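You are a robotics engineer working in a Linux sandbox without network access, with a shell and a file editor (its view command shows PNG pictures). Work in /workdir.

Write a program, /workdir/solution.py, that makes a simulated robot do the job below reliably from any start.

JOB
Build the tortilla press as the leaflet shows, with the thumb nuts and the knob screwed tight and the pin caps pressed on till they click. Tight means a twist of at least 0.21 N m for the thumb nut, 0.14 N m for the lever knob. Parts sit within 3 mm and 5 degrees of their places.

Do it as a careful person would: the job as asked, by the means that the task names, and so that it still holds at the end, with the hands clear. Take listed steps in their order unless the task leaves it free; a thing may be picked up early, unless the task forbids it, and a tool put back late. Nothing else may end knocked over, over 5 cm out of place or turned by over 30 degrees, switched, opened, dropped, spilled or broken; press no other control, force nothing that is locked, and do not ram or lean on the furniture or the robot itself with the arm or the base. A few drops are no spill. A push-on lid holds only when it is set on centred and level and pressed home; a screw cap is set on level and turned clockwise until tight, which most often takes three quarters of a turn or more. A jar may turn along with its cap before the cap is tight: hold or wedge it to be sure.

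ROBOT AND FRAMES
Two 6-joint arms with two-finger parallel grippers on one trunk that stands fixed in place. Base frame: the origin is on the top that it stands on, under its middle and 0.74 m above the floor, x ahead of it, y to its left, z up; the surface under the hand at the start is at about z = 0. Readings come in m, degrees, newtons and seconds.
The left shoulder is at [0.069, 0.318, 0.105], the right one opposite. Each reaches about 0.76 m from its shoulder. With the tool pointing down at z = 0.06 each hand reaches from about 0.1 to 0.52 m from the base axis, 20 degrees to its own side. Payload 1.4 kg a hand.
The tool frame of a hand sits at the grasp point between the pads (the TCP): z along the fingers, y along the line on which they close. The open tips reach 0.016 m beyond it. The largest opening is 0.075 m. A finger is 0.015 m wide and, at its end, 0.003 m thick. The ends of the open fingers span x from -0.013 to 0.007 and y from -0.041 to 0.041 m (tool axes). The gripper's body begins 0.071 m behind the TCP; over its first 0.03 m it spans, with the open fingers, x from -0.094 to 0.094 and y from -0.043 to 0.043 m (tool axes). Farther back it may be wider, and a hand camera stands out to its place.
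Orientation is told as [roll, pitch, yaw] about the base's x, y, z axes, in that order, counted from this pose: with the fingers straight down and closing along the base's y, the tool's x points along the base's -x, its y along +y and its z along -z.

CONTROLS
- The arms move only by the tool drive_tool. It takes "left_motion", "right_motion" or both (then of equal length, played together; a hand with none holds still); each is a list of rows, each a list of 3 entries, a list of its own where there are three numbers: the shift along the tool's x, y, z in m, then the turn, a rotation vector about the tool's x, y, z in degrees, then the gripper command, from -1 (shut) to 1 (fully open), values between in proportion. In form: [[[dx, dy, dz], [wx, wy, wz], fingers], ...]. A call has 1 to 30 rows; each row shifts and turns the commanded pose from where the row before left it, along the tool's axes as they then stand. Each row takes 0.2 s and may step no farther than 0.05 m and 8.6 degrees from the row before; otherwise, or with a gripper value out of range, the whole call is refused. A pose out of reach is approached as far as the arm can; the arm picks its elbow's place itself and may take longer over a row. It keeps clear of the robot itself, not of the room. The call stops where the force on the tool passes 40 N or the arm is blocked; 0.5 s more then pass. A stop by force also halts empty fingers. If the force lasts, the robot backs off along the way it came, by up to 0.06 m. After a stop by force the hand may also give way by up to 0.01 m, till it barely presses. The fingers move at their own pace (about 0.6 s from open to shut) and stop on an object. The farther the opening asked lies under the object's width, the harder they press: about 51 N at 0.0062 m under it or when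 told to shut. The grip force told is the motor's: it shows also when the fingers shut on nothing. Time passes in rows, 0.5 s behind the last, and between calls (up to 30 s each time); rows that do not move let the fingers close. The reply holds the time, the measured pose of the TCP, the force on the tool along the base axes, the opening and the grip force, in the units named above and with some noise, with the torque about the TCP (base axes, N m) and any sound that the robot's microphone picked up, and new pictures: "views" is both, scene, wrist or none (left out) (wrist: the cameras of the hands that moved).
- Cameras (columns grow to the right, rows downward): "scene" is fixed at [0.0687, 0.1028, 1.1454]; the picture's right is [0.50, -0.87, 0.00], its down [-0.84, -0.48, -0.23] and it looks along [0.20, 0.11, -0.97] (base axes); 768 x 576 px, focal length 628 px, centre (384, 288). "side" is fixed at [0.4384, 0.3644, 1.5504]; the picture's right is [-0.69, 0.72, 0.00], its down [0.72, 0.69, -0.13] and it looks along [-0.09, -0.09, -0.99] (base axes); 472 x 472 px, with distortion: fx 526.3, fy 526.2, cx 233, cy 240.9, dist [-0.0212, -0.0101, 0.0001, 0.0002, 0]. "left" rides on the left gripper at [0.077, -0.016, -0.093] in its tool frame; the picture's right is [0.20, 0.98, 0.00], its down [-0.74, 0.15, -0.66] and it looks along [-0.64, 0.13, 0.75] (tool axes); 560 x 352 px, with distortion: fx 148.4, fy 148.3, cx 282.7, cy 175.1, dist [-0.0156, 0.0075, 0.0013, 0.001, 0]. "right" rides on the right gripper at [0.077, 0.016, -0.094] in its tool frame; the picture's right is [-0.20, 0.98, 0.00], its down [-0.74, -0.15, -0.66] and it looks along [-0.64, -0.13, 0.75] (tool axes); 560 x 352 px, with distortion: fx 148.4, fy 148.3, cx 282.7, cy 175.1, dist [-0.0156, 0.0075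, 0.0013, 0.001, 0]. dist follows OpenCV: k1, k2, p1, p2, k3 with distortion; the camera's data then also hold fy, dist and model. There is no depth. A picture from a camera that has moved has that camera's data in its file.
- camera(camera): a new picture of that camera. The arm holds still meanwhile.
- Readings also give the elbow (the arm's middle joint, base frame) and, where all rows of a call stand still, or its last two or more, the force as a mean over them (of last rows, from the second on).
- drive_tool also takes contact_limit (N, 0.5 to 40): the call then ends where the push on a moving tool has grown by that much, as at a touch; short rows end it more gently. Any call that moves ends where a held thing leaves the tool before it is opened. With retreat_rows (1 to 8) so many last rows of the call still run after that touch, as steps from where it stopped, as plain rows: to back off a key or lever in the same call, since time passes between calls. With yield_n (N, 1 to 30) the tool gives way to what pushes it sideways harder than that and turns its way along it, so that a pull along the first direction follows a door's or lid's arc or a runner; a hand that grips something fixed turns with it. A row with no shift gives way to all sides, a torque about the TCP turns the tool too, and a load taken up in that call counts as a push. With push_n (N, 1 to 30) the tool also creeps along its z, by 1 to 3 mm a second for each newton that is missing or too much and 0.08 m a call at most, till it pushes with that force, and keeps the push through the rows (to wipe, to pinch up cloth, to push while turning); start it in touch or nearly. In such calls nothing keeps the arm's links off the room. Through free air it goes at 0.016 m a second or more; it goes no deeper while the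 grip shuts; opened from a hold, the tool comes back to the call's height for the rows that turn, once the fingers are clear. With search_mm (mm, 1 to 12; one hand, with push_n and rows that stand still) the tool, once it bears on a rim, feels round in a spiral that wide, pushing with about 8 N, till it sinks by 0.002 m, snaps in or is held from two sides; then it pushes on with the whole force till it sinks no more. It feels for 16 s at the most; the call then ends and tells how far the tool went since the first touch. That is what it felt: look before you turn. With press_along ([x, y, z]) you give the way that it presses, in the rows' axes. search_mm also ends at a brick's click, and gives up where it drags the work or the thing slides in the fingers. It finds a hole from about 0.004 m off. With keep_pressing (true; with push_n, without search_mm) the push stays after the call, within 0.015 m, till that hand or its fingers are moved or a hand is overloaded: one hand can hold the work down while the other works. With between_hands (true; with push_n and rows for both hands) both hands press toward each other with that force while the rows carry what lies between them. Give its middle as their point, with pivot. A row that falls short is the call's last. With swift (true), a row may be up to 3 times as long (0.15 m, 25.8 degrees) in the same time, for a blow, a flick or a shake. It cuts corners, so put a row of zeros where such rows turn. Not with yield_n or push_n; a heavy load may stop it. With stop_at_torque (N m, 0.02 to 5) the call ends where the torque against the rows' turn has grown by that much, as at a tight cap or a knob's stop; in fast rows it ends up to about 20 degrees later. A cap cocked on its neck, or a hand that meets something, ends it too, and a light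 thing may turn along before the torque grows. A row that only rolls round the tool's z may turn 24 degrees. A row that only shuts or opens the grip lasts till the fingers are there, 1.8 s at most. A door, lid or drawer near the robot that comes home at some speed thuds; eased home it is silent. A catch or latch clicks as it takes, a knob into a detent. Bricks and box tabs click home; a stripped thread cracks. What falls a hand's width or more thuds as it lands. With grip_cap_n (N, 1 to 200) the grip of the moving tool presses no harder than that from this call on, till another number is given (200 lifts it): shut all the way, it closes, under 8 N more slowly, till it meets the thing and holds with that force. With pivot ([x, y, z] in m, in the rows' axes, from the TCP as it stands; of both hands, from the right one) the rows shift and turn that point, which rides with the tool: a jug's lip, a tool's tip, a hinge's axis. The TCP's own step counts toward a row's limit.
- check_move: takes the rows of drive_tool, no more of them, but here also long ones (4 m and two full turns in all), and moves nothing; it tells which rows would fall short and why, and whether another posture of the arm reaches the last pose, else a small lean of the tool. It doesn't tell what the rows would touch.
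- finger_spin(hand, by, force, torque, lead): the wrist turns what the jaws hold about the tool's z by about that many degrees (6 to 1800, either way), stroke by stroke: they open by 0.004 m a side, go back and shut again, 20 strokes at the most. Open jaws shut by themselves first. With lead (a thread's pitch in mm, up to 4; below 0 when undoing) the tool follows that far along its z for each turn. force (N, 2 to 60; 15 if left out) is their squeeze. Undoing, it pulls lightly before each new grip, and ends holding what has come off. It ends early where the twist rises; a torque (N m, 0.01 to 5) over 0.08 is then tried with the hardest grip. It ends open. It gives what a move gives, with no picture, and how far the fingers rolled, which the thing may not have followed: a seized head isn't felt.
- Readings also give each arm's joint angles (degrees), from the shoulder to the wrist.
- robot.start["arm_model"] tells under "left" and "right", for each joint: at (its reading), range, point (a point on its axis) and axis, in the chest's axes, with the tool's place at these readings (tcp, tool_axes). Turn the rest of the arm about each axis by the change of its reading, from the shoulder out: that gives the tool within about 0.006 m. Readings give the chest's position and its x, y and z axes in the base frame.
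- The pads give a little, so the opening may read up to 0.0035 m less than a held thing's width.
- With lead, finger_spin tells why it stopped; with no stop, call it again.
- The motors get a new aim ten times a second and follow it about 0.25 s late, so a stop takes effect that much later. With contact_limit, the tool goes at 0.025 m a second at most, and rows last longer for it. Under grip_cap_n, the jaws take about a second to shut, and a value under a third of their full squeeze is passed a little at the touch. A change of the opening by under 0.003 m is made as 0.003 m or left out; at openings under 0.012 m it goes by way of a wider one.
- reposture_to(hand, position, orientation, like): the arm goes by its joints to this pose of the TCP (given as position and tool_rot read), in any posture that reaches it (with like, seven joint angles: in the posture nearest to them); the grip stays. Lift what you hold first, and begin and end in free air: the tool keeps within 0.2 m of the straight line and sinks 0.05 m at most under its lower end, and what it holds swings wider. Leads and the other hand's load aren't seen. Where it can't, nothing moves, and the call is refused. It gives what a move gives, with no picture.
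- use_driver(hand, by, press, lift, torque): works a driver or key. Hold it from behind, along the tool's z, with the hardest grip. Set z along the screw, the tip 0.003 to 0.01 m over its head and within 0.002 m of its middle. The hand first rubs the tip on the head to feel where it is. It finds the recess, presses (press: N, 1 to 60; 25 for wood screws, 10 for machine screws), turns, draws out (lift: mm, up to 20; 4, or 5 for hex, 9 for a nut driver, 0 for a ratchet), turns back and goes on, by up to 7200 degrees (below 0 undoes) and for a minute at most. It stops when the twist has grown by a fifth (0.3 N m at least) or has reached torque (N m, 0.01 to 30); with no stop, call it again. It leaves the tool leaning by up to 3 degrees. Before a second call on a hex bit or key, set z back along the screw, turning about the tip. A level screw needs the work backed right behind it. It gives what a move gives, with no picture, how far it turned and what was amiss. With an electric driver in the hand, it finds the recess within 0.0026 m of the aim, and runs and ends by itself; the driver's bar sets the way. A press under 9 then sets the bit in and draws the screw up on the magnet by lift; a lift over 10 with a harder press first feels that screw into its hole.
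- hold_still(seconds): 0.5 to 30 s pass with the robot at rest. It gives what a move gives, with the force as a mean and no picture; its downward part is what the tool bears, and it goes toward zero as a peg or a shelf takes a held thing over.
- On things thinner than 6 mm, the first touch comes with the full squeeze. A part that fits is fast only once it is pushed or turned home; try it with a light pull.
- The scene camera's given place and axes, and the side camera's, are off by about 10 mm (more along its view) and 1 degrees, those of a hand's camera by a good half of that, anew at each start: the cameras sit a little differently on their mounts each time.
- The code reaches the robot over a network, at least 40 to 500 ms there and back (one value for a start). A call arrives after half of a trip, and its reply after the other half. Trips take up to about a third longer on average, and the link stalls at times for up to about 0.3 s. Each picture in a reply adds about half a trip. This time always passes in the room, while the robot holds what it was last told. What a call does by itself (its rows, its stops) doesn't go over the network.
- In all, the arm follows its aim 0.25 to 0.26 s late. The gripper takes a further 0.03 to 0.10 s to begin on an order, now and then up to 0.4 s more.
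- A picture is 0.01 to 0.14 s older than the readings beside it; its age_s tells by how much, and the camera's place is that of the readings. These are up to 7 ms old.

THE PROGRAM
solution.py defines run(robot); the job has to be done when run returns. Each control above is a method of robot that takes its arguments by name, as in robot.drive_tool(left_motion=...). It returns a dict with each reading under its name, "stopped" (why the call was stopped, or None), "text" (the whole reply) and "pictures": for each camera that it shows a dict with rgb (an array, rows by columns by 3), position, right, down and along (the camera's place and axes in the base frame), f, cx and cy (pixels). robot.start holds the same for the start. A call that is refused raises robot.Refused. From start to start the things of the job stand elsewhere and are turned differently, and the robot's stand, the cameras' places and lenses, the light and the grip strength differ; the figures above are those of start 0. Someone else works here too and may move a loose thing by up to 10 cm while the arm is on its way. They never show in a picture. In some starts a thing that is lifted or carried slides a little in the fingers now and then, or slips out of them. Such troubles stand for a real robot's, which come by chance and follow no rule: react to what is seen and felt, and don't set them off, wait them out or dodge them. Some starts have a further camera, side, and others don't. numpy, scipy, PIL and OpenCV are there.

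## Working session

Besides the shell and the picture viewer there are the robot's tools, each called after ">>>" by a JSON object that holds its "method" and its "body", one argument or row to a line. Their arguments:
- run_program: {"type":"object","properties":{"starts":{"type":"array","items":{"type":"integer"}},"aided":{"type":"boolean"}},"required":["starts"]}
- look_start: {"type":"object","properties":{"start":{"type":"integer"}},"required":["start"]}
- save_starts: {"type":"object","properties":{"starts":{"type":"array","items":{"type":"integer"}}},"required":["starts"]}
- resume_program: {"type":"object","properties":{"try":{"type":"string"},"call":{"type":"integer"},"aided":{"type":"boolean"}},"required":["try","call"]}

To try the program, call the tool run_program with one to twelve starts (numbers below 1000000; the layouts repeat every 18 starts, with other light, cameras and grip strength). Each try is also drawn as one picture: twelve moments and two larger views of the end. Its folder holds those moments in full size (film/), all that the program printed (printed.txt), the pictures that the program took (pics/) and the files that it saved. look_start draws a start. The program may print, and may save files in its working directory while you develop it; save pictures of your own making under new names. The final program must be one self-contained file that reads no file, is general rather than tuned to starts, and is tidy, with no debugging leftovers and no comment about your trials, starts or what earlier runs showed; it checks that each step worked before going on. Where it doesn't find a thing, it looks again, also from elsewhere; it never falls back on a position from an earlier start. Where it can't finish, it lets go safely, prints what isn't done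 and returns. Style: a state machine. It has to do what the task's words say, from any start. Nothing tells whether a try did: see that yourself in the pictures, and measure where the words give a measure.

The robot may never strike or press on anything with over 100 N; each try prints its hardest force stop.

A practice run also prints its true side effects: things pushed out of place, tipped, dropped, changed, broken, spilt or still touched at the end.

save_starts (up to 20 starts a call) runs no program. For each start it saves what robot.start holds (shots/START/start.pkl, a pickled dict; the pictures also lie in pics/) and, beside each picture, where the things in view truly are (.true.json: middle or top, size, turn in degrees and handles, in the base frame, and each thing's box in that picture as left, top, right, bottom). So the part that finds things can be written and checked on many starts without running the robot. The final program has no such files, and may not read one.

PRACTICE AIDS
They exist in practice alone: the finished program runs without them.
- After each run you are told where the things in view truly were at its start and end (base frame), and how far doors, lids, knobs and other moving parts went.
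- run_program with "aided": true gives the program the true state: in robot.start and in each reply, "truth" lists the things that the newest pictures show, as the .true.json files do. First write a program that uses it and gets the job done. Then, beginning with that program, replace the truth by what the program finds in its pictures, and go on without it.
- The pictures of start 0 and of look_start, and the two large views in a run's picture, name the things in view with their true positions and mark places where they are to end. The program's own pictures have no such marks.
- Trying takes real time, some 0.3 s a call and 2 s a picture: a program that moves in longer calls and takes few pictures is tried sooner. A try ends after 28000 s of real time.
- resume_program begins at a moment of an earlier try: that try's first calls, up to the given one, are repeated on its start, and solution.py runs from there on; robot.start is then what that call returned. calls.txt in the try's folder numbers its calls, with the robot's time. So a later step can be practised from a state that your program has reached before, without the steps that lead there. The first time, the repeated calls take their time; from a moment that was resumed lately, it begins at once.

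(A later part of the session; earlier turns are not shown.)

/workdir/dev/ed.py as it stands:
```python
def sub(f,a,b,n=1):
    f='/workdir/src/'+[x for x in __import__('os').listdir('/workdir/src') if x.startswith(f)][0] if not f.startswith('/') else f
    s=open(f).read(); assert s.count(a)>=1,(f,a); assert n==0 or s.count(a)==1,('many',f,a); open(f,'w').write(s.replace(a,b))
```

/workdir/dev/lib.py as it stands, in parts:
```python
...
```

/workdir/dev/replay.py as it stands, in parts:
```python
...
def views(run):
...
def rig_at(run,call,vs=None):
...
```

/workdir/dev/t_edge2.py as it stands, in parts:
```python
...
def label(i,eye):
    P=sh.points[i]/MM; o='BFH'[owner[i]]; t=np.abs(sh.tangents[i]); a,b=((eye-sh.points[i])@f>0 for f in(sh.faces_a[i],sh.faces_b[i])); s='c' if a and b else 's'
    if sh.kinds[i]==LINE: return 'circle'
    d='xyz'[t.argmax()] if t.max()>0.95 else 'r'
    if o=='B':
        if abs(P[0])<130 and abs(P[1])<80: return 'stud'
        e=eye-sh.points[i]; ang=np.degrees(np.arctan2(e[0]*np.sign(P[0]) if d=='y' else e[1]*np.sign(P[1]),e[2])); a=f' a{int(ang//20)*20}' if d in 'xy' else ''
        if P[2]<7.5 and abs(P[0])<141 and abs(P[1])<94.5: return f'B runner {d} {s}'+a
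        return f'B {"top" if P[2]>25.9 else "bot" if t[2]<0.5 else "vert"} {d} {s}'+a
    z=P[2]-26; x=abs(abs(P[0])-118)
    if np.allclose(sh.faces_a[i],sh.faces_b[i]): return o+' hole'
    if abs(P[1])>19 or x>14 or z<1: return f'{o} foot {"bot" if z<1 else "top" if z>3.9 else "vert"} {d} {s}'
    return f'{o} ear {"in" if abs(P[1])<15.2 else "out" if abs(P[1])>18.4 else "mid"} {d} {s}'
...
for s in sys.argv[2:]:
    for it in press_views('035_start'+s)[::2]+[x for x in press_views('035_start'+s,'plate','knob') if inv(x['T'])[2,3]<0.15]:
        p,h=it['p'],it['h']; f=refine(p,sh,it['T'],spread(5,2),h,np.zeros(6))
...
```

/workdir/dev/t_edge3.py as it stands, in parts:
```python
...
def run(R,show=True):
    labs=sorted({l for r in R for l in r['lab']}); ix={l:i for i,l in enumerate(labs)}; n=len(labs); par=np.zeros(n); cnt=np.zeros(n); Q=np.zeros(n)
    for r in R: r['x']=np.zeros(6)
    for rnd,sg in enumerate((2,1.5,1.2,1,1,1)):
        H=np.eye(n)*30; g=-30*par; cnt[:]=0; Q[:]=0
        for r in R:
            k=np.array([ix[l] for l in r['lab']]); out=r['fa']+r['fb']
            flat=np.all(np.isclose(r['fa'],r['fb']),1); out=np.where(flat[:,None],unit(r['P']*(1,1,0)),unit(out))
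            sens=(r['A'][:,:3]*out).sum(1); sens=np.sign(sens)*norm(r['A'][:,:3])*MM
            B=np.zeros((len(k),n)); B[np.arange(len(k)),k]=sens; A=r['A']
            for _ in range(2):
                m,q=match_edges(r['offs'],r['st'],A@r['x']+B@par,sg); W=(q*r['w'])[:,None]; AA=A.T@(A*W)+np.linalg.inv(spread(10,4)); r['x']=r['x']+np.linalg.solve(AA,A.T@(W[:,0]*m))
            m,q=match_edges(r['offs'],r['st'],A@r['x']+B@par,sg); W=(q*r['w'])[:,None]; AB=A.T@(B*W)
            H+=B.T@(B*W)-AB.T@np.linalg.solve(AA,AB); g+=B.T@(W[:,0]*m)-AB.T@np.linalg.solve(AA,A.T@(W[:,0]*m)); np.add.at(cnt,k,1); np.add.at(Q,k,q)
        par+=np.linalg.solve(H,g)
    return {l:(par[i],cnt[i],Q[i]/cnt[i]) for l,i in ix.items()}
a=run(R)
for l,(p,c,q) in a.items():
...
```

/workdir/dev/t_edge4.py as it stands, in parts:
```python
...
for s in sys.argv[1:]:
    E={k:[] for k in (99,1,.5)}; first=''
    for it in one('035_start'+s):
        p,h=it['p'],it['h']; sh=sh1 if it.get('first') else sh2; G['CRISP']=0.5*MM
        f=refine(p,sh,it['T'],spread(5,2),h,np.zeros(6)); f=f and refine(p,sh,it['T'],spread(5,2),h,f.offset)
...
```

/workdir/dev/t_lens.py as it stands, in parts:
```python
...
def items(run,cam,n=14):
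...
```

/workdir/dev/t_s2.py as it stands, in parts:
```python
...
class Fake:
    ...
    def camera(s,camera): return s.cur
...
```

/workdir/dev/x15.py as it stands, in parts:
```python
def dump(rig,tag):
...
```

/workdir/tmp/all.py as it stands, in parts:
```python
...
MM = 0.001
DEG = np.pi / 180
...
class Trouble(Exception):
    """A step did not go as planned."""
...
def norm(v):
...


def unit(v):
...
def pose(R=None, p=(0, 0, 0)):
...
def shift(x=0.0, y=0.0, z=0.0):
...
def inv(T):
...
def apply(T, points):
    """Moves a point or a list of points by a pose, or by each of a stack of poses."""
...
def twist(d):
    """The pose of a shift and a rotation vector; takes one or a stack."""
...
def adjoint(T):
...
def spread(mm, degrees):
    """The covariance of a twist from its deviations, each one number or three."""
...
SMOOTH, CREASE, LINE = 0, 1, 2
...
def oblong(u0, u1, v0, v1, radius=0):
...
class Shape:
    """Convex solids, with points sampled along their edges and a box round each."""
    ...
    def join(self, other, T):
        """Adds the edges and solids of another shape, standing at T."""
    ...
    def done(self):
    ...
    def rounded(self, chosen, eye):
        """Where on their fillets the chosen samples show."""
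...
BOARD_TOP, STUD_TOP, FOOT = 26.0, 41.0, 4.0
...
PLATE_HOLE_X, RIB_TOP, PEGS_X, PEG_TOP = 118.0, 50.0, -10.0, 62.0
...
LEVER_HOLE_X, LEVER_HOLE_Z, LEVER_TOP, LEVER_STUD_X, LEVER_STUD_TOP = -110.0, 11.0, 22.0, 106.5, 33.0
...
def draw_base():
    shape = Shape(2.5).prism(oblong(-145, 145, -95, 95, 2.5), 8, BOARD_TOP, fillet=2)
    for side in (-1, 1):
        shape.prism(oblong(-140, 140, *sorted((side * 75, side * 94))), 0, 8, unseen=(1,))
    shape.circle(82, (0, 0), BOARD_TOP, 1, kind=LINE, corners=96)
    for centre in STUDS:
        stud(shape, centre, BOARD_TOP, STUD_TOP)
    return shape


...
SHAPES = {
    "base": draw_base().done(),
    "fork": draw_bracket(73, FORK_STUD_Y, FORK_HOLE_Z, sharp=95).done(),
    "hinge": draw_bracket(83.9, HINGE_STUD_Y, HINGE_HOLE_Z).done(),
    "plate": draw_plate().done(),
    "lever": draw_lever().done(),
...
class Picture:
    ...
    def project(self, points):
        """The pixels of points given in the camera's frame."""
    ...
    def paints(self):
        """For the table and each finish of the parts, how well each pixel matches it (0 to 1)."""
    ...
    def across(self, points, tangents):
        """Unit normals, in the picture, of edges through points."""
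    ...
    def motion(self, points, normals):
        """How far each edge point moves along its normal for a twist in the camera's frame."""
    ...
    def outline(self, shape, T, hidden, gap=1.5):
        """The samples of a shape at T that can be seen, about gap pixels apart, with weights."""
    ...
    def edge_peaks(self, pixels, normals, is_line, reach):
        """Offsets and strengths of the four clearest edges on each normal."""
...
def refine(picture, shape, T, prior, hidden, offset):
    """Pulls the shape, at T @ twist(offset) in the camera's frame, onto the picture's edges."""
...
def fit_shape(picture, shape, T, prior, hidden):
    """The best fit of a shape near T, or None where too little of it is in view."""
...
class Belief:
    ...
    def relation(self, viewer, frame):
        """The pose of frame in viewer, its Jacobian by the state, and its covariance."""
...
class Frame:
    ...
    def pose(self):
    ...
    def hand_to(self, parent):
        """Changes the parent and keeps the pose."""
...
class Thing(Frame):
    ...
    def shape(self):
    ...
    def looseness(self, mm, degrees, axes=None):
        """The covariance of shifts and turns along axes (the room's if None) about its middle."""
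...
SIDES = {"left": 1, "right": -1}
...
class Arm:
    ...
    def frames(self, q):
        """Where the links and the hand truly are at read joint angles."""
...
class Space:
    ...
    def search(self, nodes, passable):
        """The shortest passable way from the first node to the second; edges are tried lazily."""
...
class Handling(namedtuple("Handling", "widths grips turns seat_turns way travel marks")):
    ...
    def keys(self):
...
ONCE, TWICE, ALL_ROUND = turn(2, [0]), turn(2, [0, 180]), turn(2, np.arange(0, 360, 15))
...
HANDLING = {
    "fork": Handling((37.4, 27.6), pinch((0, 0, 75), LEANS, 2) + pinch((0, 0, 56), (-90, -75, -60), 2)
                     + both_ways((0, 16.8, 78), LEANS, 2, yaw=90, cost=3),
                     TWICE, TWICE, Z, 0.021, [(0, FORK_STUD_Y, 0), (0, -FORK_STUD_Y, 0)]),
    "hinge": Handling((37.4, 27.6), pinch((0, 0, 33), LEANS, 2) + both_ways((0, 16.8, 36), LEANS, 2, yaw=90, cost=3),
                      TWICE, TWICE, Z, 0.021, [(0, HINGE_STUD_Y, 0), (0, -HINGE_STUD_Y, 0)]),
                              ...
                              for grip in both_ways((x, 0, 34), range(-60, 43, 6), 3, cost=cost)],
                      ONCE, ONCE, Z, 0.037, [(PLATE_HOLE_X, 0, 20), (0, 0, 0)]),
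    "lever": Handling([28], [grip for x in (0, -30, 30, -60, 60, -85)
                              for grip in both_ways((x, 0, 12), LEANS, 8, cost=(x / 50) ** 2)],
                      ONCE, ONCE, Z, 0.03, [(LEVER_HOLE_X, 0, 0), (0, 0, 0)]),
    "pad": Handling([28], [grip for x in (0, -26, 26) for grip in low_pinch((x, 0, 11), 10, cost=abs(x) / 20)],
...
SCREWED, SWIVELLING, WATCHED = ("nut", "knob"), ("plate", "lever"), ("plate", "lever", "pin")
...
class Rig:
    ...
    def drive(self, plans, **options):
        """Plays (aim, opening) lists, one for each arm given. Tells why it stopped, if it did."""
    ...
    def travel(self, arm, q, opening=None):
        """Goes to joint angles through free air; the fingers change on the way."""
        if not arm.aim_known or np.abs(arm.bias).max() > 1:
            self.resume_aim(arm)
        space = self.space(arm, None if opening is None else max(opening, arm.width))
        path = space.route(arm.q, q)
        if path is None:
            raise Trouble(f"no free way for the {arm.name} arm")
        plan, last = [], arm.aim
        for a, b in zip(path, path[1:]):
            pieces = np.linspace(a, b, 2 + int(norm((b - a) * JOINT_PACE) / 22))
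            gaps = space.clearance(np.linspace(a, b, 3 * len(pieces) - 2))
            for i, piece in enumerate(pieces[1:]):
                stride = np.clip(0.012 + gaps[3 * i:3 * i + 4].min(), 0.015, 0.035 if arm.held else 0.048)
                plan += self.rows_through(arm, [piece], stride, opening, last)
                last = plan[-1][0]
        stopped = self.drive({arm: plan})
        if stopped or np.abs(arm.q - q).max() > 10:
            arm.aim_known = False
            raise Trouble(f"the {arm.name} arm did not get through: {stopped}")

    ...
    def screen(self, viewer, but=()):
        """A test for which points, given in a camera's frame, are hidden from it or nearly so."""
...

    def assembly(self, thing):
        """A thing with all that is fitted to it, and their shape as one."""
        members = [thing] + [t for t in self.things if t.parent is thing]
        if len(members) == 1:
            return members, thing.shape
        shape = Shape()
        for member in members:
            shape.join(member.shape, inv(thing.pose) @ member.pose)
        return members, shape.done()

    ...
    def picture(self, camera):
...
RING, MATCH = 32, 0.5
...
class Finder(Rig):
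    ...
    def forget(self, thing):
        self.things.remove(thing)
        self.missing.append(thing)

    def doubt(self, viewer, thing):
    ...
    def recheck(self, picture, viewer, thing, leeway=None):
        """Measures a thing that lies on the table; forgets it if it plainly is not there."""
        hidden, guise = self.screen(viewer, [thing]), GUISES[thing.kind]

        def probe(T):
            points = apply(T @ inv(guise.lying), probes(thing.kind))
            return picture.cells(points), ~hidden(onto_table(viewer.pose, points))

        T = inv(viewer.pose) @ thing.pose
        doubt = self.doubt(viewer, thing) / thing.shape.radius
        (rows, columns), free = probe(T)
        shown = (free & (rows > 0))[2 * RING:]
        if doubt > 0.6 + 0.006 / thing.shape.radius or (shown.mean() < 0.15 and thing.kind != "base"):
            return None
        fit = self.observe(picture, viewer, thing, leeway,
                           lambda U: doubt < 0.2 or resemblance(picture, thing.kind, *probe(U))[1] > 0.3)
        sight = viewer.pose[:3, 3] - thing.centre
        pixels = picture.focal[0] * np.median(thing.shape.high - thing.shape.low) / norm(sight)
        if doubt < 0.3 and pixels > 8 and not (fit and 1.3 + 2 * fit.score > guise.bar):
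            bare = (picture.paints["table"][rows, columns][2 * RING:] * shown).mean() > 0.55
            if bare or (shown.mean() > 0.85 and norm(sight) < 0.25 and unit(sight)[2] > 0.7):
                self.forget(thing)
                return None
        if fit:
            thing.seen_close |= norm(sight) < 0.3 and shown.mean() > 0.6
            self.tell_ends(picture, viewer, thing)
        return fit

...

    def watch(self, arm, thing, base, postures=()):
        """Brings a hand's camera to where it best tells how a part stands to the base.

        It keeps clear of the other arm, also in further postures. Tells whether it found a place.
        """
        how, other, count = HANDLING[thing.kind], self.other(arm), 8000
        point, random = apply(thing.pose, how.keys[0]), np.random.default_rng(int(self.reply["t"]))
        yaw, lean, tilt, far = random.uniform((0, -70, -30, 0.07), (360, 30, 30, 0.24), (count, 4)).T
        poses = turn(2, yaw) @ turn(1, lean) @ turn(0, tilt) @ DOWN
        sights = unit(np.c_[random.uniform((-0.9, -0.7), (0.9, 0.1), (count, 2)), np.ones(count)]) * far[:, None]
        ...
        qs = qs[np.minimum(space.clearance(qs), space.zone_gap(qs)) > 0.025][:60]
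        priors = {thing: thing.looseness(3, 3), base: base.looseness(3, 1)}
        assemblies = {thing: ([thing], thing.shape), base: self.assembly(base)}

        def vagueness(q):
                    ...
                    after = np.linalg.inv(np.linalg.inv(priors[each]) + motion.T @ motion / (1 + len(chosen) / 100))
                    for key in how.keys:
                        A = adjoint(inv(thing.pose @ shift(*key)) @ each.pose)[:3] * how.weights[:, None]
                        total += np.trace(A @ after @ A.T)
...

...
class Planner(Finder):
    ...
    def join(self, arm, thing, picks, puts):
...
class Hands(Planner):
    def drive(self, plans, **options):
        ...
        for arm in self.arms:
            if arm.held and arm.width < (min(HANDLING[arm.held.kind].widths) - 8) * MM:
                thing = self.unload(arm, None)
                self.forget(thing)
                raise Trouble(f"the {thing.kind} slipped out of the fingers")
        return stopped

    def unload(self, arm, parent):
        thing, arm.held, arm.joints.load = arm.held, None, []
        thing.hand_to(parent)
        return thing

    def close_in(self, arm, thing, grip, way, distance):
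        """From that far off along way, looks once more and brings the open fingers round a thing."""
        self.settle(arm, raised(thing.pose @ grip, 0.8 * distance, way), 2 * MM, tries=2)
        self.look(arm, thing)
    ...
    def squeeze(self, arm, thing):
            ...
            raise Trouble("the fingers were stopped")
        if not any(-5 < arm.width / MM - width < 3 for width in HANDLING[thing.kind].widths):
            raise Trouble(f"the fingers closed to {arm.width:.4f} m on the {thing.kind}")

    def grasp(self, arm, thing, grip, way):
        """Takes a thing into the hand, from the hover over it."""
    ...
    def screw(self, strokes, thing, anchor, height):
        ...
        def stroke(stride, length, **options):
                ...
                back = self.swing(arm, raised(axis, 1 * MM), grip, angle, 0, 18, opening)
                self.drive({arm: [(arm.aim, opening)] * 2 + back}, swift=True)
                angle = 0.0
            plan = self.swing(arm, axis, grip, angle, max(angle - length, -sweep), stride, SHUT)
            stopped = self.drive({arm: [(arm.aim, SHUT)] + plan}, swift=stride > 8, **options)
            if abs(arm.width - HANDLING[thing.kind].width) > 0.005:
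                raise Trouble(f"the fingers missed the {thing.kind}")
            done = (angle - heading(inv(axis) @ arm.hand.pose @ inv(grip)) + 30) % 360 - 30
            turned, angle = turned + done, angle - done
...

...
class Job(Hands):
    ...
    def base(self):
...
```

```bash
cd /workdir/dev; export OMP_NUM_THREADS=1; python - <<'E'
from ed import sub
sub('s02','oblong(-145, 145, -95, 95, 2.5), 8, BOARD_TOP, fillet=2)','oblong(-145.1, 145.1, -95.1, 95.1, 3.8), 5.5, BOARD_TOP, fillet=2.6)')
sub('s02','side * 94))), 0, 8, unseen=(1,))','side * 94.5))), -0.5, 5.5, fillet=2, unseen=(1,))')
s=open('t_edge2.py').read().replace('P[2]<7.5 and abs(P[0])<141 and abs(P[1])<94.5','P[2]<5.4 and abs(P[0])<141 and abs(P[1])<94.7'); open('t_edge2.py','w').write(s)
s=open('t_edge4.py').read().replace('(99,1,.5)','(99,2,1)').replace('E[1]','E[2]').replace("G['CRISP']=0.5*MM","G['CRISP']=1*MM"); open('t_edge4.py','w').write(s)
E
(python t_edge2.py 0 36 37 38 39 40;python t_edge4.py 36 37 38 39 40) & (python t_edge2.py 1 41 42 43 44; python t_edge4.py 41 42 43 44); wait; python t_edge3.py | grep "^B"
```

```text
41 13 [ 0.3 -0.2  0. ][ 0.4 -0.2  0.1][ 0.6 -0.2  0.2] [0.77 0.93 0.53] [0.76 0.55 0.39] [0.71 0.45 0.3 ]
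36 18 [-0.3  0.3  0.7][-0.3  0.3  0.7][-0.3  0.3  0.7] [0.51 0.91 0.58] [0.52 0.87 0.61] [0.23 0.71 0.34]
42 14 [-0.7 -0.3 -0.2][-0.6 -0.3 -0.1][-0.4 -0.3 -0. ] [0.62 0.79 0.66] [0.43 0.68 0.42] [0.26 0.64 0.34]
37 14 [ 0.2 -0.3  0.5][ 0.3 -0.3  0.5][ 0.4 -0.3  0.6] [0.41 0.34 0.29] [0.44 0.34 0.29] [0.48 0.35 0.28]
43 13 [-0.2  0.1 -0. ][-0.1  0.2  0.1][0.1 0.1 0.1] [0.61 0.57 0.24] [0.57 0.49 0.22] [0.48 0.4  0.22]
38 13 [-0.3 -0.1  0.2][-0.3 -0.1  0.2][-0.1 -0.1  0.3] [0.56 0.49 0.53] [0.43 0.45 0.35] [0.34 0.41 0.26]
44 15 [0.3 0.3 0.2][0.4 0.3 0.2][0.5 0.2 0.2] [0.7  0.46 0.49] [0.69 0.44 0.51] [0.66 0.4  0.46]
39 4 [-0.5  0.6  0.2][-0.5  0.7  0.3][-0.2  0.7  0.4] [0.52 0.8  0.29] [0.34 0.86 0.32] [0.14 0.81 0.33]
40 14 [-0.6 -0.4 -0.3][-0.5 -0.4 -0.1][-0.3 -0.4  0. ] [0.71 0.41 0.66] [0.37 0.49 0.17] [0.25 0.56 0.29]
B bot r s                    +0.07 n=   199 q=0.32
B bot x s a0                 +0.18 n=  2520 q=0.43
B bot x s a20                +0.18 n=  2894 q=0.60
B bot x s a40                +0.25 n=  2906 q=0.69
B bot x s a60                +0.74 n=   709 q=0.59
B bot y s a0                 -0.07 n=  3883 q=0.44
B bot y s a20                +0.30 n=   613 q=0.55
B bot y s a40                +0.63 n=   343 q=0.67
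B runner x s a0              -0.58 n=  2305 q=0.45
B runner x s a20             +1.15 n=  3433 q=0.42
B runner x s a40             +0.47 n=  2153 q=0.30
B runner x s a60             -0.33 n=   563 q=0.24
B runner z s                 +0.22 n=   281 q=0.07
B top r c                    +0.34 n=   199 q=0.11
B top r s                    -0.18 n=   497 q=0.51
B top x c a0                 +0.53 n=  1973 q=0.57
B top x c a20                +0.54 n=  2957 q=0.53
B top x c a40                -0.64 n=  2708 q=0.45
B top x c a60                -0.63 n=  1699 q=0.44
B top x c a80                -0.24 n=   338 q=0.47
B top x s a-20               -0.13 n=  1789 q=0.69
B top x s a-40               -0.13 n=  6987 q=0.70
B top x s a-60               -0.09 n=  3019 q=0.68
B top x s a-80               -0.03 n=  1086 q=0.66
B top y c a0                 +0.77 n=  3710 q=0.43
B top y c a20                +0.28 n=   403 q=0.47
B top y c a40                -1.09 n=   654 q=0.48
B top y s a-20               -0.19 n=  1556 q=0.63
B top y s a-40               -0.23 n=  1492 q=0.59
B top y s a-60               +0.10 n=  2342 q=0.54
B top y s a-80               +0.57 n=  2982 q=0.41
B vert z s                   -0.25 n=  1851 q=0.51
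```

```bash
cd /workdir/dev; export OMP_NUM_THREADS=1; python - <<'E'
from ed import sub
sub('s02','3.8), 5.5, BOARD_TOP','3.8), 5.2, BOARD_TOP'); sub('s02','-0.5, 5.5, fillet=2','-0.5, 5.2, fillet=2')
E
cat > t_edge5.py <<'E'
from t_res import *
KINDS=sys.argv[2].split(','); R={k:[] for k in KINDS}
def label(sh,i,eye):
    P=sh.points[i]/MM; t=np.abs(sh.tangents[i]); a,b=((eye-sh.points[i])@f>0 for f in(sh.faces_a[i],sh.faces_b[i])); s='c' if a and b else 's'
    if np.allclose(sh.faces_a[i],sh.faces_b[i]): return 'hole'
    d='xyz'[t.argmax()] if t.max()>0.995 else 'r'
    if sh is SHAPES['nut'] or sh is SHAPES['knob']: return f'{"ring z%.0f"%P[2] if t[2]<0.01 else "side r%.0f"%np.hypot(*P[:2])} {s}'
    if sh is SHAPES['pin'] or sh is SHAPES['cap']: return f'{"ring y%.0f"%P[1] if t[1]<0.01 else "side r%.0f"%np.hypot(P[0],P[2])} {s}'
    if d=='r' or (d=='z' and sh is not SHAPES['lever'] and abs(P[1])<13): return 'round '+s
    return f'{d} '+' '.join(f'{n}{abs(x) if n=="y" else x:.0f}' for n,x in zip('xyz',P) if n!=d and not(n=='y' and d=='z' and abs(x)>20) and not (n=='x' and d=='z' and abs(P[1])>20))+' '+s
for s in sys.argv[3:]:
    run='035_start'+s; vs=views(run)
    for c in list(vs)[10::2]:
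        v=pickle.load(open(vs[c][0],'rb'))
        if v['camera'] not in SIDES: continue
        C=v['arms'][v['camera']][2]
        if not any(k in KINDS and norm(C[:3,3]-T[:3,3])<0.12+SHAPES[k].radius*1.2 for k,T,_ in v['things']): continue
        try: job,v,p=rig_at(run,c,vs)
        except Exception: continue
        a=job.arms[v['camera']=='right']
        for t in job.things:
            if t.kind in KINDS and norm(C[:3,3]-t.pose[:3,3])<0.12+t.shape.radius*1.2:
                sh=t.shape; T=inv(a.camera.pose)@t.pose; h=job.screen(a.camera,[t]); f=refine(p,sh,T,spread(2,1),h,np.zeros(6))
                if not f or f.size<40*t.shape.radius/0.02 or f.score<0.35: continue
                U=T@twist(f.offset); eye=inv(U)[:3,3]
                chosen,w=p.outline(sh,U,h); pts=apply(U,sh.rounded(chosen,eye)); px=p.project(pts); n=p.across(pts,sh.tangents[chosen]@U[:3,:3].T)
                offs,st=p.edge_peaks(px,n,sh.kinds[chosen]==LINE,4); A=p.motion(pts,n)@adjoint(U)
                R[t.kind].append(dict(s=s,c=c,w=w,A=A,offs=offs,st=st,lab=[label(sh,i,eye) for i in chosen],fa=sh.faces_a[chosen],fb=sh.faces_b[chosen],P=sh.points[chosen],eye=eye,x0=f.offset))
pickle.dump(R,open(f'/workdir/tmp/edgeb{sys.argv[1]}.pkl','wb'))
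E
cat > t_edge6.py <<'E'
exec(open('t_edge3.py').read().split('a=run(R)')[0].replace("spread(10,4)","spread(1,0.7)"))
A,B=(pickle.load(open(f'/workdir/tmp/edgeb{i}.pkl','rb')) for i in(0,1))
for k in A:
    R=A[k]+B[k]; a=run(R); tot=sum(c for _,c,_ in a.values()); print(k,len(R),'; '.join(f'{l}: {p:+.1f} {100*c/tot:.0f}% q{q:.1f}' for l,(p,c,q) in a.items() if c>0.02*tot))
E
python t_edge5.py 0 plate,lever,pad,nut,knob,pin,cap 36 38 40 & python t_edge5.py 1 plate,lever,pad,nut,knob,pin,cap 42 43 44; wait; python t_edge6.py
```

```text
plate 206 round s: +0.0 9% q0.5; x y14 z18 s: -0.1 15% q0.5; x y14 z50 c: +0.0 13% q0.6; x y14 z50 s: +0.0 13% q0.5; x y90 z1 s: +0.7 3% q0.5; x y90 z17 c: +0.1 5% q0.7; x y90 z17 s: -0.1 16% q0.7; y x-90 z17 c: -0.0 3% q0.6; y x-90 z17 s: +0.1 4% q0.7; y x90 z17 s: -0.1 4% q0.6
lever 66 round s: -0.1 3% q0.5; x y14 z0 s: +0.0 22% q0.5; x y14 z22 c: -0.1 27% q0.6; x y14 z22 s: -0.1 34% q0.6; y x120 z22 s: -0.2 2% q0.6
pad 28 hole: -0.0 21% q0.8; round c: +0.1 4% q0.5; round s: -0.0 9% q0.6; x y14 z1 s: -0.0 11% q0.7; x y14 z17 c: +0.2 11% q0.8; x y14 z17 s: -0.0 19% q0.8; y x-40 z1 s: -0.0 3% q0.6; y x-40 z17 c: +0.1 4% q0.6; y x-40 z17 s: +0.0 3% q0.6; y x40 z1 s: -0.1 3% q0.7; y x40 z17 c: +0.1 3% q0.5; y x40 z17 s: +0.0 3% q0.7; z x-37 y14 s: -0.0 2% q0.7
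nut 90 hole: +0.0 16% q0.7; ring z15 c: +0.2 25% q0.5; ring z15 s: -0.1 26% q0.5; ring z5 s: -0.1 25% q0.5; side r14 s: -0.1 6% q0.5
knob 25 ring z0 s: +0.1 17% q0.6; ring z16 s: -0.1 29% q0.4; ring z28 s: -0.1 6% q0.7; ring z31 s: -0.0 19% q0.7; ring z34 s: +0.1 6% q0.6; side r11 s: +0.1 8% q0.6; side r18 s: -0.1 10% q0.6
pin 31 ring y-53 s: -0.2 4% q0.3; ring y0 c: +0.3 12% q0.3; ring y0 s: +0.3 14% q0.4; ring y17 c: -0.1 4% q0.3; ring y17 s: +0.3 16% q0.6; side r12 s: +0.2 14% q0.5; side r3 s: +0.1 4% q0.5; side r4 s: -0.1 30% q0.5
cap 30 hole: +0.0 5% q0.4; ring y-9 c: -0.0 14% q0.5; ring y-9 s: -0.2 22% q0.6; ring y9 c: +0.1 4% q0.6; ring y9 s: +0.1 18% q0.6; side r12 c: +0.1 22% q0.4; side r12 s: -0.1 14% q0.6
```

```bash
cd /workdir/dev; export OMP_NUM_THREADS=1; cat > t_sep.py <<'E'
from t_edge import *
def comp(members,root):
    sh=Shape()
    for m in members: sh.join(m.shape,inv(root.pose)@m.pose)
    return sh.done()
for s in sys.argv[1:]:
    run='035_start'+s; vs=views(run); log=open(f'/workdir/runs/{run}/log.txt',errors='ignore').read(); c0=int(re.findall(r'\[(\d+) \d+s\] STATE tick_off plate',log)[0]); E=[]; S=[]
    for c in [c for c in vs if c>c0][::2]:
        job,v,p=rig_at(run,c,vs)
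        if v['camera'] not in SIDES: continue
        a=job.arms[v['camera']=='right']; base=job.fitted['base']; T=inv(a.camera.pose)@base.pose
        if min(norm(apply(T,(x,0,0.03))) for x in(-.118,0,.118))>0.22: continue
        mem=[base]+[t for t in job.things if t.parent is base]; firm=[t for t in mem if t.kind not in('plate','lever','pad','knob')]
        f1,f2=(fit_shape(p,comp(m,base),T,spread((2,2,.7),(.3,.3,.7)),job.screen(a.camera,m)) for m in(mem,firm))
        if f1 and f2:
            pt=min(((x,0,.06) for x in(-.118,.118)),key=lambda q:norm(apply(T,q))); e=(apply(twist(f2.offset),pt)-apply(twist(f1.offset),pt))/MM; E.append(e); S.append((f1.score,f2.score,f1.size,f2.size))
            if norm(e)>1.5: print('  ',c,e.round(1),np.round(S[-1],2))
    print(s,len(E),np.sqrt(np.mean(np.square(E),0)).round(2),np.mean(S,0).round(2),flush=True)
E
python t_sep.py 36 38 40 & python t_sep.py 42 43 44; wait
```

```text
   547 [0.5 4.6 0.2] [   0.39    0.33 1191.35  608.32]
42 36 [0.16 0.87 0.26] [   0.48    0.48 1036.27  609.67]
   565 [-1.   2.7  0.6] [   0.61    0.49 1260.57  699.43]
   663 [-1.3  1.6 -0.9] [  0.48   0.45 801.92 308.7 ]
   705 [-1.2  1.7  0.1] [  0.3    0.33 569.7  391.15]
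36 42 [0.44 0.71 0.43] [   0.52    0.51 1089.38  488.73]
   434 [-0.9 -1.2  0.1] [  0.31   0.3  423.44 337.86]
43 34 [0.29 0.41 0.31] [   0.48    0.49 1201.23  652.62]
   621 [-1.5 -0.2  0.4] [  0.56   0.37 343.1  103.8 ]
   820 [-1.7  0.5  0.2] [  0.41   0.36 666.03 113.4 ]
38 51 [0.49 0.27 0.26] [   0.43    0.42 1110.62  661.55]
44 47 [0.28 0.3  0.36] [   0.5     0.49 1102.72  501.42]
   621 [-1.8  0.4  0.4] [  0.51   0.49 719.66 174.85]
   629 [-1.8  0.6  0.9] [  0.5    0.55 706.22 139.95]
   635 [-1.8  0.4  0.4] [  0.5    0.6  702.34 164.05]
40 20 [0.84 0.38 0.4 ] [   0.46    0.49 1114.23  586.32]
```

```bash
cd /workdir/dev; export OMP_NUM_THREADS=1; cat > score.py <<'E'
import pickle,glob,sys,numpy as np,re
IDEAL={'hinge bracket':[(118,0)],'lever bracket':[(-118,0)],'pressing plate':[(21,0)],'wear pad':[(-10,0)],'press lever':[(-8,0)],'lever knob':[(98.5,0)],'pivot pin':[(118,.7),(-118,.7)],'pin cap':[(118,-27.7),(-118,-27.7)]}
def rel(truth):
    d={}
    for t in truth: d.setdefault(t['name'],[]).append(t)
    if not all(k in d for k in('press base','hinge bracket','lever bracket')): return None
    b=np.array(d['press base'][0]['centre'][:2]); ax=np.subtract(d['hinge bracket'][0]['centre'],d['lever bracket'][0]['centre'])[:2]; ax/=np.linalg.norm(ax); R=np.array([ax,[-ax[1],ax[0]]]); o=[]
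    for k,P in IDEAL.items():
        for t in d.get(k,[]):
            e=min(((R@(t['centre'][:2]-b))*1000-p for p in P),key=np.linalg.norm)
            if np.linalg.norm(e)<15: o.append(f"{k.split()[-1] if 'bracket' not in k else k[:5]}{e[0]:+.0f}{e[1]:+.0f}")
    return ' '.join(o)
if __name__=='__main__':
  for run in sys.argv[1:]:
    for d in sorted(glob.glob(f'/workdir/runs/{run}*')):
        log=open(d+'/log.txt',errors='ignore').read(); vs=sorted(glob.glob(d+'/view*.pkl')); print(d)
        for c,n in re.findall(r'\[(\d+) \d+s\] STATE tick_off (plate|hinge cap|wear pad|lever cap|knob)',log):
            f=[v for v in vs if int(v[-8:-4])<=int(c)][-1]; print('  ',n,rel(pickle.load(open(f,'rb'))['truth'] or []))
E
python score.py 035_start36 035_start38 035_start42 035_start43 035_start44
```

```text
/workdir/runs/035_start36
   plate hinge+1-1 lever+1-1 plate+0-2
   hinge cap hinge+1-1 lever+1-1 plate+1-2 pin+1+0 cap+0-2
   wear pad hinge+1-1 lever+1-1 plate+1-2 pad+1-1 pin-0+0 cap+0-2
   lever cap hinge+1-1 lever+1-1 plate+1-2 pad+1-1 lever+0-1 pin-0+0 pin-0+0 cap-1-2 cap+0-2
   knob hinge+1-1 lever+1-1 plate+1-2 pad+0-1 lever-1-1 knob-1-1 pin-0+0 pin-0+2 cap+0-1 cap+0-2
/workdir/runs/035_start38
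   plate hinge+1+0 lever+1+0 plate+1-0
   hinge cap hinge+1+0 lever+1+0 plate+1-0 pin+1+3 cap+1-1
   wear pad hinge+1+0 lever+1+0 plate+1-0 pad+2+0 pin+1+3 cap+1-1
   lever cap hinge+1+0 lever+1+0 plate+1+1 pad+2+0 lever+0+0 pin+1+3 pin+0+2 cap-0-1 cap+1-1
   knob hinge+1+0 lever+1+0 plate+1-0 pad+2+0 lever-1+1 knob-0+1 pin+1+3 pin+1+3 cap+1+0 cap+1-1
/workdir/runs/035_start42
   plate hinge+0-1 lever+0-1 plate+0-2
   hinge cap hinge+0-1 lever+0-1 plate+0-2 pin+1+1 cap+1-1
   wear pad hinge+0-1 lever+0-1 plate+0-2 pad+1-3 pin+1+1 cap+1-1
   lever cap hinge+0-1 lever+0-1 plate+0-2 pad+1-3 lever-0-2 pin+1+1 pin+0+2 cap+1-1 cap+0-1
   knob hinge+0-1 lever+0-1 plate+0-2 pad-0-3 lever-0-4 knob-0-6 pin+1+1 pin+0+2 cap+1-1 cap+0-1
/workdir/runs/035_start43
   plate hinge+0-0 lever+1-0 plate+0+0
   hinge cap hinge+0-0 lever+1-0 plate+0+0 pin+0+2 cap+1-0
   wear pad hinge+0-0 lever+1-0 plate+0+0 pad+0+1 pin+0+2 cap+1-0
   lever cap hinge+0-0 lever+1-0 plate+0+0 pad+0+1 lever+1+0 pin+0+2 pin+2+1 cap+2-2 cap+1-0
   knob hinge+0-0 lever+1-0 plate+0+0 pad-1+1 lever-1-1 knob-0-0 pin+0+2 pin-0+1 cap+1-1 cap+1-0
/workdir/runs/035_start44
   plate hinge+0+0 lever-1+0 plate-1+0
   hinge cap hinge+0+0 lever-1+0 plate+0+1 pin+1+2 cap+0-1
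   wear pad hinge+0+0 lever-1+0 plate+0+1 pad+0+1 pin+1+2 cap+0-1
   lever cap hinge+0+0 lever-1+0 plate+0+1 pad+1+1 lever-2+0 pin-1+1 cap+0-1 cap-2-1
   knob hinge+0+0 lever-1+0 plate+0+1 pad+0+0 lever-3+0 knob-2+0 pin+1+2 pin-2+2 cap+0-1 cap-2-0
```

```bash
cd /workdir/runs; grep -a "see base" 035_start*/log.txt | python3 -c "
import sys,re,numpy as np
S=[]
for l in sys.stdin:
    m=re.search(r'start(\d+).*\[(\d+) .*see base (\w+) (\S+)',l)
    sc,sz=(map(float,m[4].split('/')) if m[4]!='-' else (0,0)); S.append((m[3],sc,sz,m[1],m[2]))
print(len(S),{k:sum(s[0]==k for s in S) for k in('OK','MOVED','NO')})
big=[s for s in S if s[2]>300]; print(np.percentile([s[1] for s in big],[0,.5,1,2,5,25,50]).round(2)); print([s for s in S if s[0]=='NO' and s[2]>100][:12]); print([s for s in big if s[1]<0.27][:20])"; grep -a FORGET 03[345]_start*/log.txt | grep -av "40/.*pin" | cut -c1-90; grep -a "see .* MOVED" 035_start*/log.txt | python3 -c "
import sys,re
for l in sys.stdin:
    d=[float(x) for x in re.search(r' d \[([^]]*)\]',l)[1].split()]
    if max(map(abs,d[:3]))>8: print(l[:140].strip())"
```

```text
1352 {'OK': 1286, 'MOVED': 14, 'NO': 52}
[0.22 0.27 0.28 0.3  0.32 0.39 0.46]
[]
[('OK', 0.23, 888.0, '38', '815'), ('OK', 0.22, 889.0, '38', '816'), ('MOVED', 0.25, 555.0, '40', '85'), ('MOVED', 0.25, 539.0, '40', '96'), ('MOVED', 0.25, 604.0, '40', '105')]
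033_start1/log.txt:[24 60s] FORGET nut [186.88   6.29   7.8 ]
033_start1/log.txt:[26 64s] FORGET nut [253.37  -4.68   7.8 ]
033_start1/log.txt:[108 268s] FORGET plate [473.83 141.83  35.3 ]
033_start13/log.txt:[31 76s] FORGET hinge [190.78 376.44  24.82]
033_start15/log.txt:[38 106s] FORGET cap [ 256.78 -187.23   11.11]
033_start6/log.txt:[229 518s] FORGET pad [ 208.61 -232.06    8.87]
035_start38/log.txt:[29 63s] FORGET pin [298.05 308.58  11.19]
035_start40/log.txt:[325 840s] FORGET cap [304.44 -75.51  11.17]
035_start42/log.txt:[49 106s] FORGET fork [ 343.68 -307.75   83.89]
035_start42/log.txt:[115 247s] FORGET nut [ 451.13 -249.03    7.71]
035_start43/log.txt:[26 50s] FORGET pin [439.97 325.55  11.13]
035_start43/log.txt:[264 631s] FORGET pin [440.2  324.76  11.07]
035_start44/log.txt:[61 117s] FORGET pad [ 425.25 -173.19    8.83]
035_start41/log.txt:[385 1039s]    see nut MOVED 0.25/69 0.25/72 0.45/58 d [ 0.4 -0.5 24.5 -0.8  0.7 -0. ] sd [3.12 1.92 0.41 1.36 1.57 0.09
035_start44/log.txt:[575 1367s]    see cap MOVED 0.03/69 0.43/44 0.40/56 d [ 0.2  4.   8.1 -0.4  0.1 -0.5] sd [0.42 1.76 0.69 1.17 1.47 1.42
```

```bash
cd /workdir/dev; export OMP_NUM_THREADS=1; python - <<'E'
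from ed import sub
# assembly
sub('s08','''        """A thing with all that is fitted to it, and their shape as one."""
        members = [thing] + [t for t in self.things if t.parent is thing]
''','''        """A thing with all that is fitted to it and has not swung, and their shape as one."""
        members = [thing]
        for member in members:
            members += [t for t in self.things if t.parent is member and not self.may_have_swung(t)]
''')
sub('s08','''    def assembly(self, thing):''','''    def may_have_swung(self, thing):
        return thing.kind in SWIVELLING and self.belief.relation(thing.parent, thing)[2][5, 5] > (0.3 * DEG) ** 2

    def assembly(self, thing):''')
sub('s07','ONCE, ONCE, Z, 0.03, [(LEVER_HOLE_X, 0, 0), (0, 0, 0)]),','ONCE, ONCE, Z, 0.03, [(LEVER_HOLE_X, 0, 0), (LEVER_STUD_X, 0, 0)]),')
sub('s07','[(PLATE_HOLE_X, 0, 20), (0, 0, 0)]','[(PLATE_HOLE_X, 0, 20), (PEGS_X, 0, 0)]')
# watch
sub('s09','''    def watch(self, arm, thing, base, postures=()):
        """Brings a hand's camera to where it best tells how a part stands to the base.

        It keeps clear of the other arm, also in further postures. Tells whether it found a place.
        """
        how, other, count = HANDLING[thing.kind], self.other(arm), 8000
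        point, random = apply(thing.pose, how.keys[0]), np.random.default_rng(int(self.reply["t"]))''','''    def watch(self, arm, thing, base, key=0, postures=()):
        """Brings a hand's camera to where it best tells how a part, near one of its keys, stands to the base.

        It keeps clear of the other arm, also in further postures. Tells whether it found a place.
        """
        how, other, count = HANDLING[thing.kind], self.other(arm), 8000
        point, random = apply(thing.pose, how.keys[key]), np.random.default_rng(int(self.reply["t"]))''')
sub('s09','''        priors = {thing: thing.looseness(3, 3), base: base.looseness(3, 1)}
        assemblies = {thing: ([thing], thing.shape), base: self.assembly(base)}
''','''        priors = {thing: spread(3, 3), base: spread(3, 1)}
        assemblies = {each: self.assembly(each) for each in priors}
''')
sub('s09','''                    for key in how.keys:
                        A = adjoint(inv(thing.pose @ shift(*key)) @ each.pose)''','''                    for mark in how.keys:
                        A = adjoint(inv(thing.pose @ shift(*mark)) @ each.pose)''')
sub('s09','''        self.things.remove(thing)
        self.missing.append(thing)
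''','''        thing.hand_to(None)
        self.things.remove(thing)
        self.missing.append(thing)
''')
sub('s09','''            bare = (picture.paints["table"][rows, columns][2 * RING:] * shown).mean() > 0.55
            if bare or''','''            bare = (picture.paints["table"][rows, columns][2 * RING:] * shown).mean()
            if bare > (0.55 if fit or thing.shape.radius < 0.1 else 0.15) or''')
sub('s09','''if bare > (0.55 if fit or thing.shape.radius < 0.1 else 0.15) or (shown.mean() > 0.85 and norm(sight) < 0.25 and unit(sight)[2] > 0.7):''','''plain = shown.mean() > 0.85 and norm(sight) < 0.25 and unit(sight)[2] > 0.7
            if bare > (0.55 if fit or thing.kind != "base" else 0.12) or plain and not (fit and thing.kind == "base"):''')
# missed grips
sub('s11','''            if arm.held and arm.width < (min(HANDLING[arm.held.kind].widths) - 8) * MM:
                thing = self.unload(arm, None)
                self.forget(thing)
                raise Trouble(f"the {thing.kind} slipped out of the fingers")
        return stopped
''','''            if arm.held and arm.width < (min(HANDLING[arm.held.kind].widths) - 8) * MM:
                thing = self.unload(arm, None)
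                self.forget(thing)
                raise Trouble(f"the {thing.kind} slipped out of the fingers")
        return stopped

    def feel(self, arm, thing):
        """Checks that the shut fingers have the thing between them."""
        misses = arm.width / MM - np.array(HANDLING[thing.kind].widths)
        if misses.max() < -12:
            self.forget(thing)
        if not np.any((misses > -5) & (misses < 3)):
            raise Trouble(f"the fingers closed to {arm.width:.4f} m on the {thing.kind}")
''')
sub('s11','''        if not any(-5 < arm.width / MM - width < 3 for width in HANDLING[thing.kind].widths):
            raise Trouble(f"the fingers closed to {arm.width:.4f} m on the {thing.kind}")

    def grasp''','''        self.feel(arm, thing)

    def grasp''')
sub('s11','''            if abs(arm.width - HANDLING[thing.kind].width) > 0.005:
                raise Trouble(f"the fingers missed the {thing.kind}")
''','''            self.feel(arm, thing)
''')
sub('s11','''                self.drive({arm: [(arm.aim, opening)] * 2 + back}, swift=True)
''','''                if self.drive({arm: [(arm.aim, opening)] * 2 + back}, swift=True):
                    raise Trouble(f"the hand met something round the {thing.kind}")
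''')
sub('s08','''        if path is None:
            raise Trouble''','''        if path is None:
            arm.mishaps.append(arm.frames(q)[-1])
            raise Trouble''')
E
grep -an "w=" ../runs/035_start4[0-4]/log.txt | grep -a "stop_at_torque" | sed 's/.* w=//' | cut -d' ' -f1 | tr '/' ' ' | awk '{k=int($1); c[k]++} END{for(k in c) print k, c[k]}' | sort -n | tr '\n' ';'; cd ..; dev/sum.sh 035 37 | tail -32 | cut -c1-260
```

```text
24 3;25 171;26 70;27 112;32 1;33 3;34 52;== /workdir/runs/035_start37 [1049 1840s]
 78:R0.12 s-0.5/0.8 L1.3 [lever bracket 105:R0.14 s0.4/0.7 L0.8 [hinge bracket 135:R0.02 s1.8/1.9 L1.5 T2237 T2239 L1.4 [thumb nut 1 223:R0.04 s-0.8/0.8 L0.8 T2241 T2242 L2.0 [thumb nut 2 292:R0.08 s-0.6/1.0 L1.1 T2196 T2198 L0.3 [thumb nut 3 359:R0.31 s0.1/0.
  528 TROUBLE no free way for the left arm
    RECOVER 537:R3.6 s2.0/3.9 s1.7/4.1 s2.6/6.4
  612 TROUBLE the cap does not go into its place
    RECOVER 623:R5.34 s-0.4/0.7
  667 stopped in row 6 (left hand): the arm was blocked (hand on something outside); the commanded pose is now the measured one stopped in row 6 (left hand)
    L2.2? PRESS (snap) [hinge cap
  738 TROUBLE no grip takes the pad to its place
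    RECOVER
  769 TROUBLE no grip takes the pad to its place
    RECOVER
  800 TROUBLE no grip takes the pad to its place
    RECOVER
  831 TROUBLE no grip takes the pad to its place
    RECOVER
  862 TROUBLE no grip takes the pad to its place
    RECOVER
  893 TROUBLE no grip takes the pad to its place
    RECOVER
  924 TROUBLE no grip takes the pad to its place
    RECOVER
  955 TROUBLE no grip takes the pad to its place
    RECOVER
  986 TROUBLE no grip takes the pad to its place
    RECOVER
  1017 TROUBLE no grip takes the pad to its place
    RECOVER
  1048 TROUBLE no grip takes the pad to its place
    GIVE_UP
```

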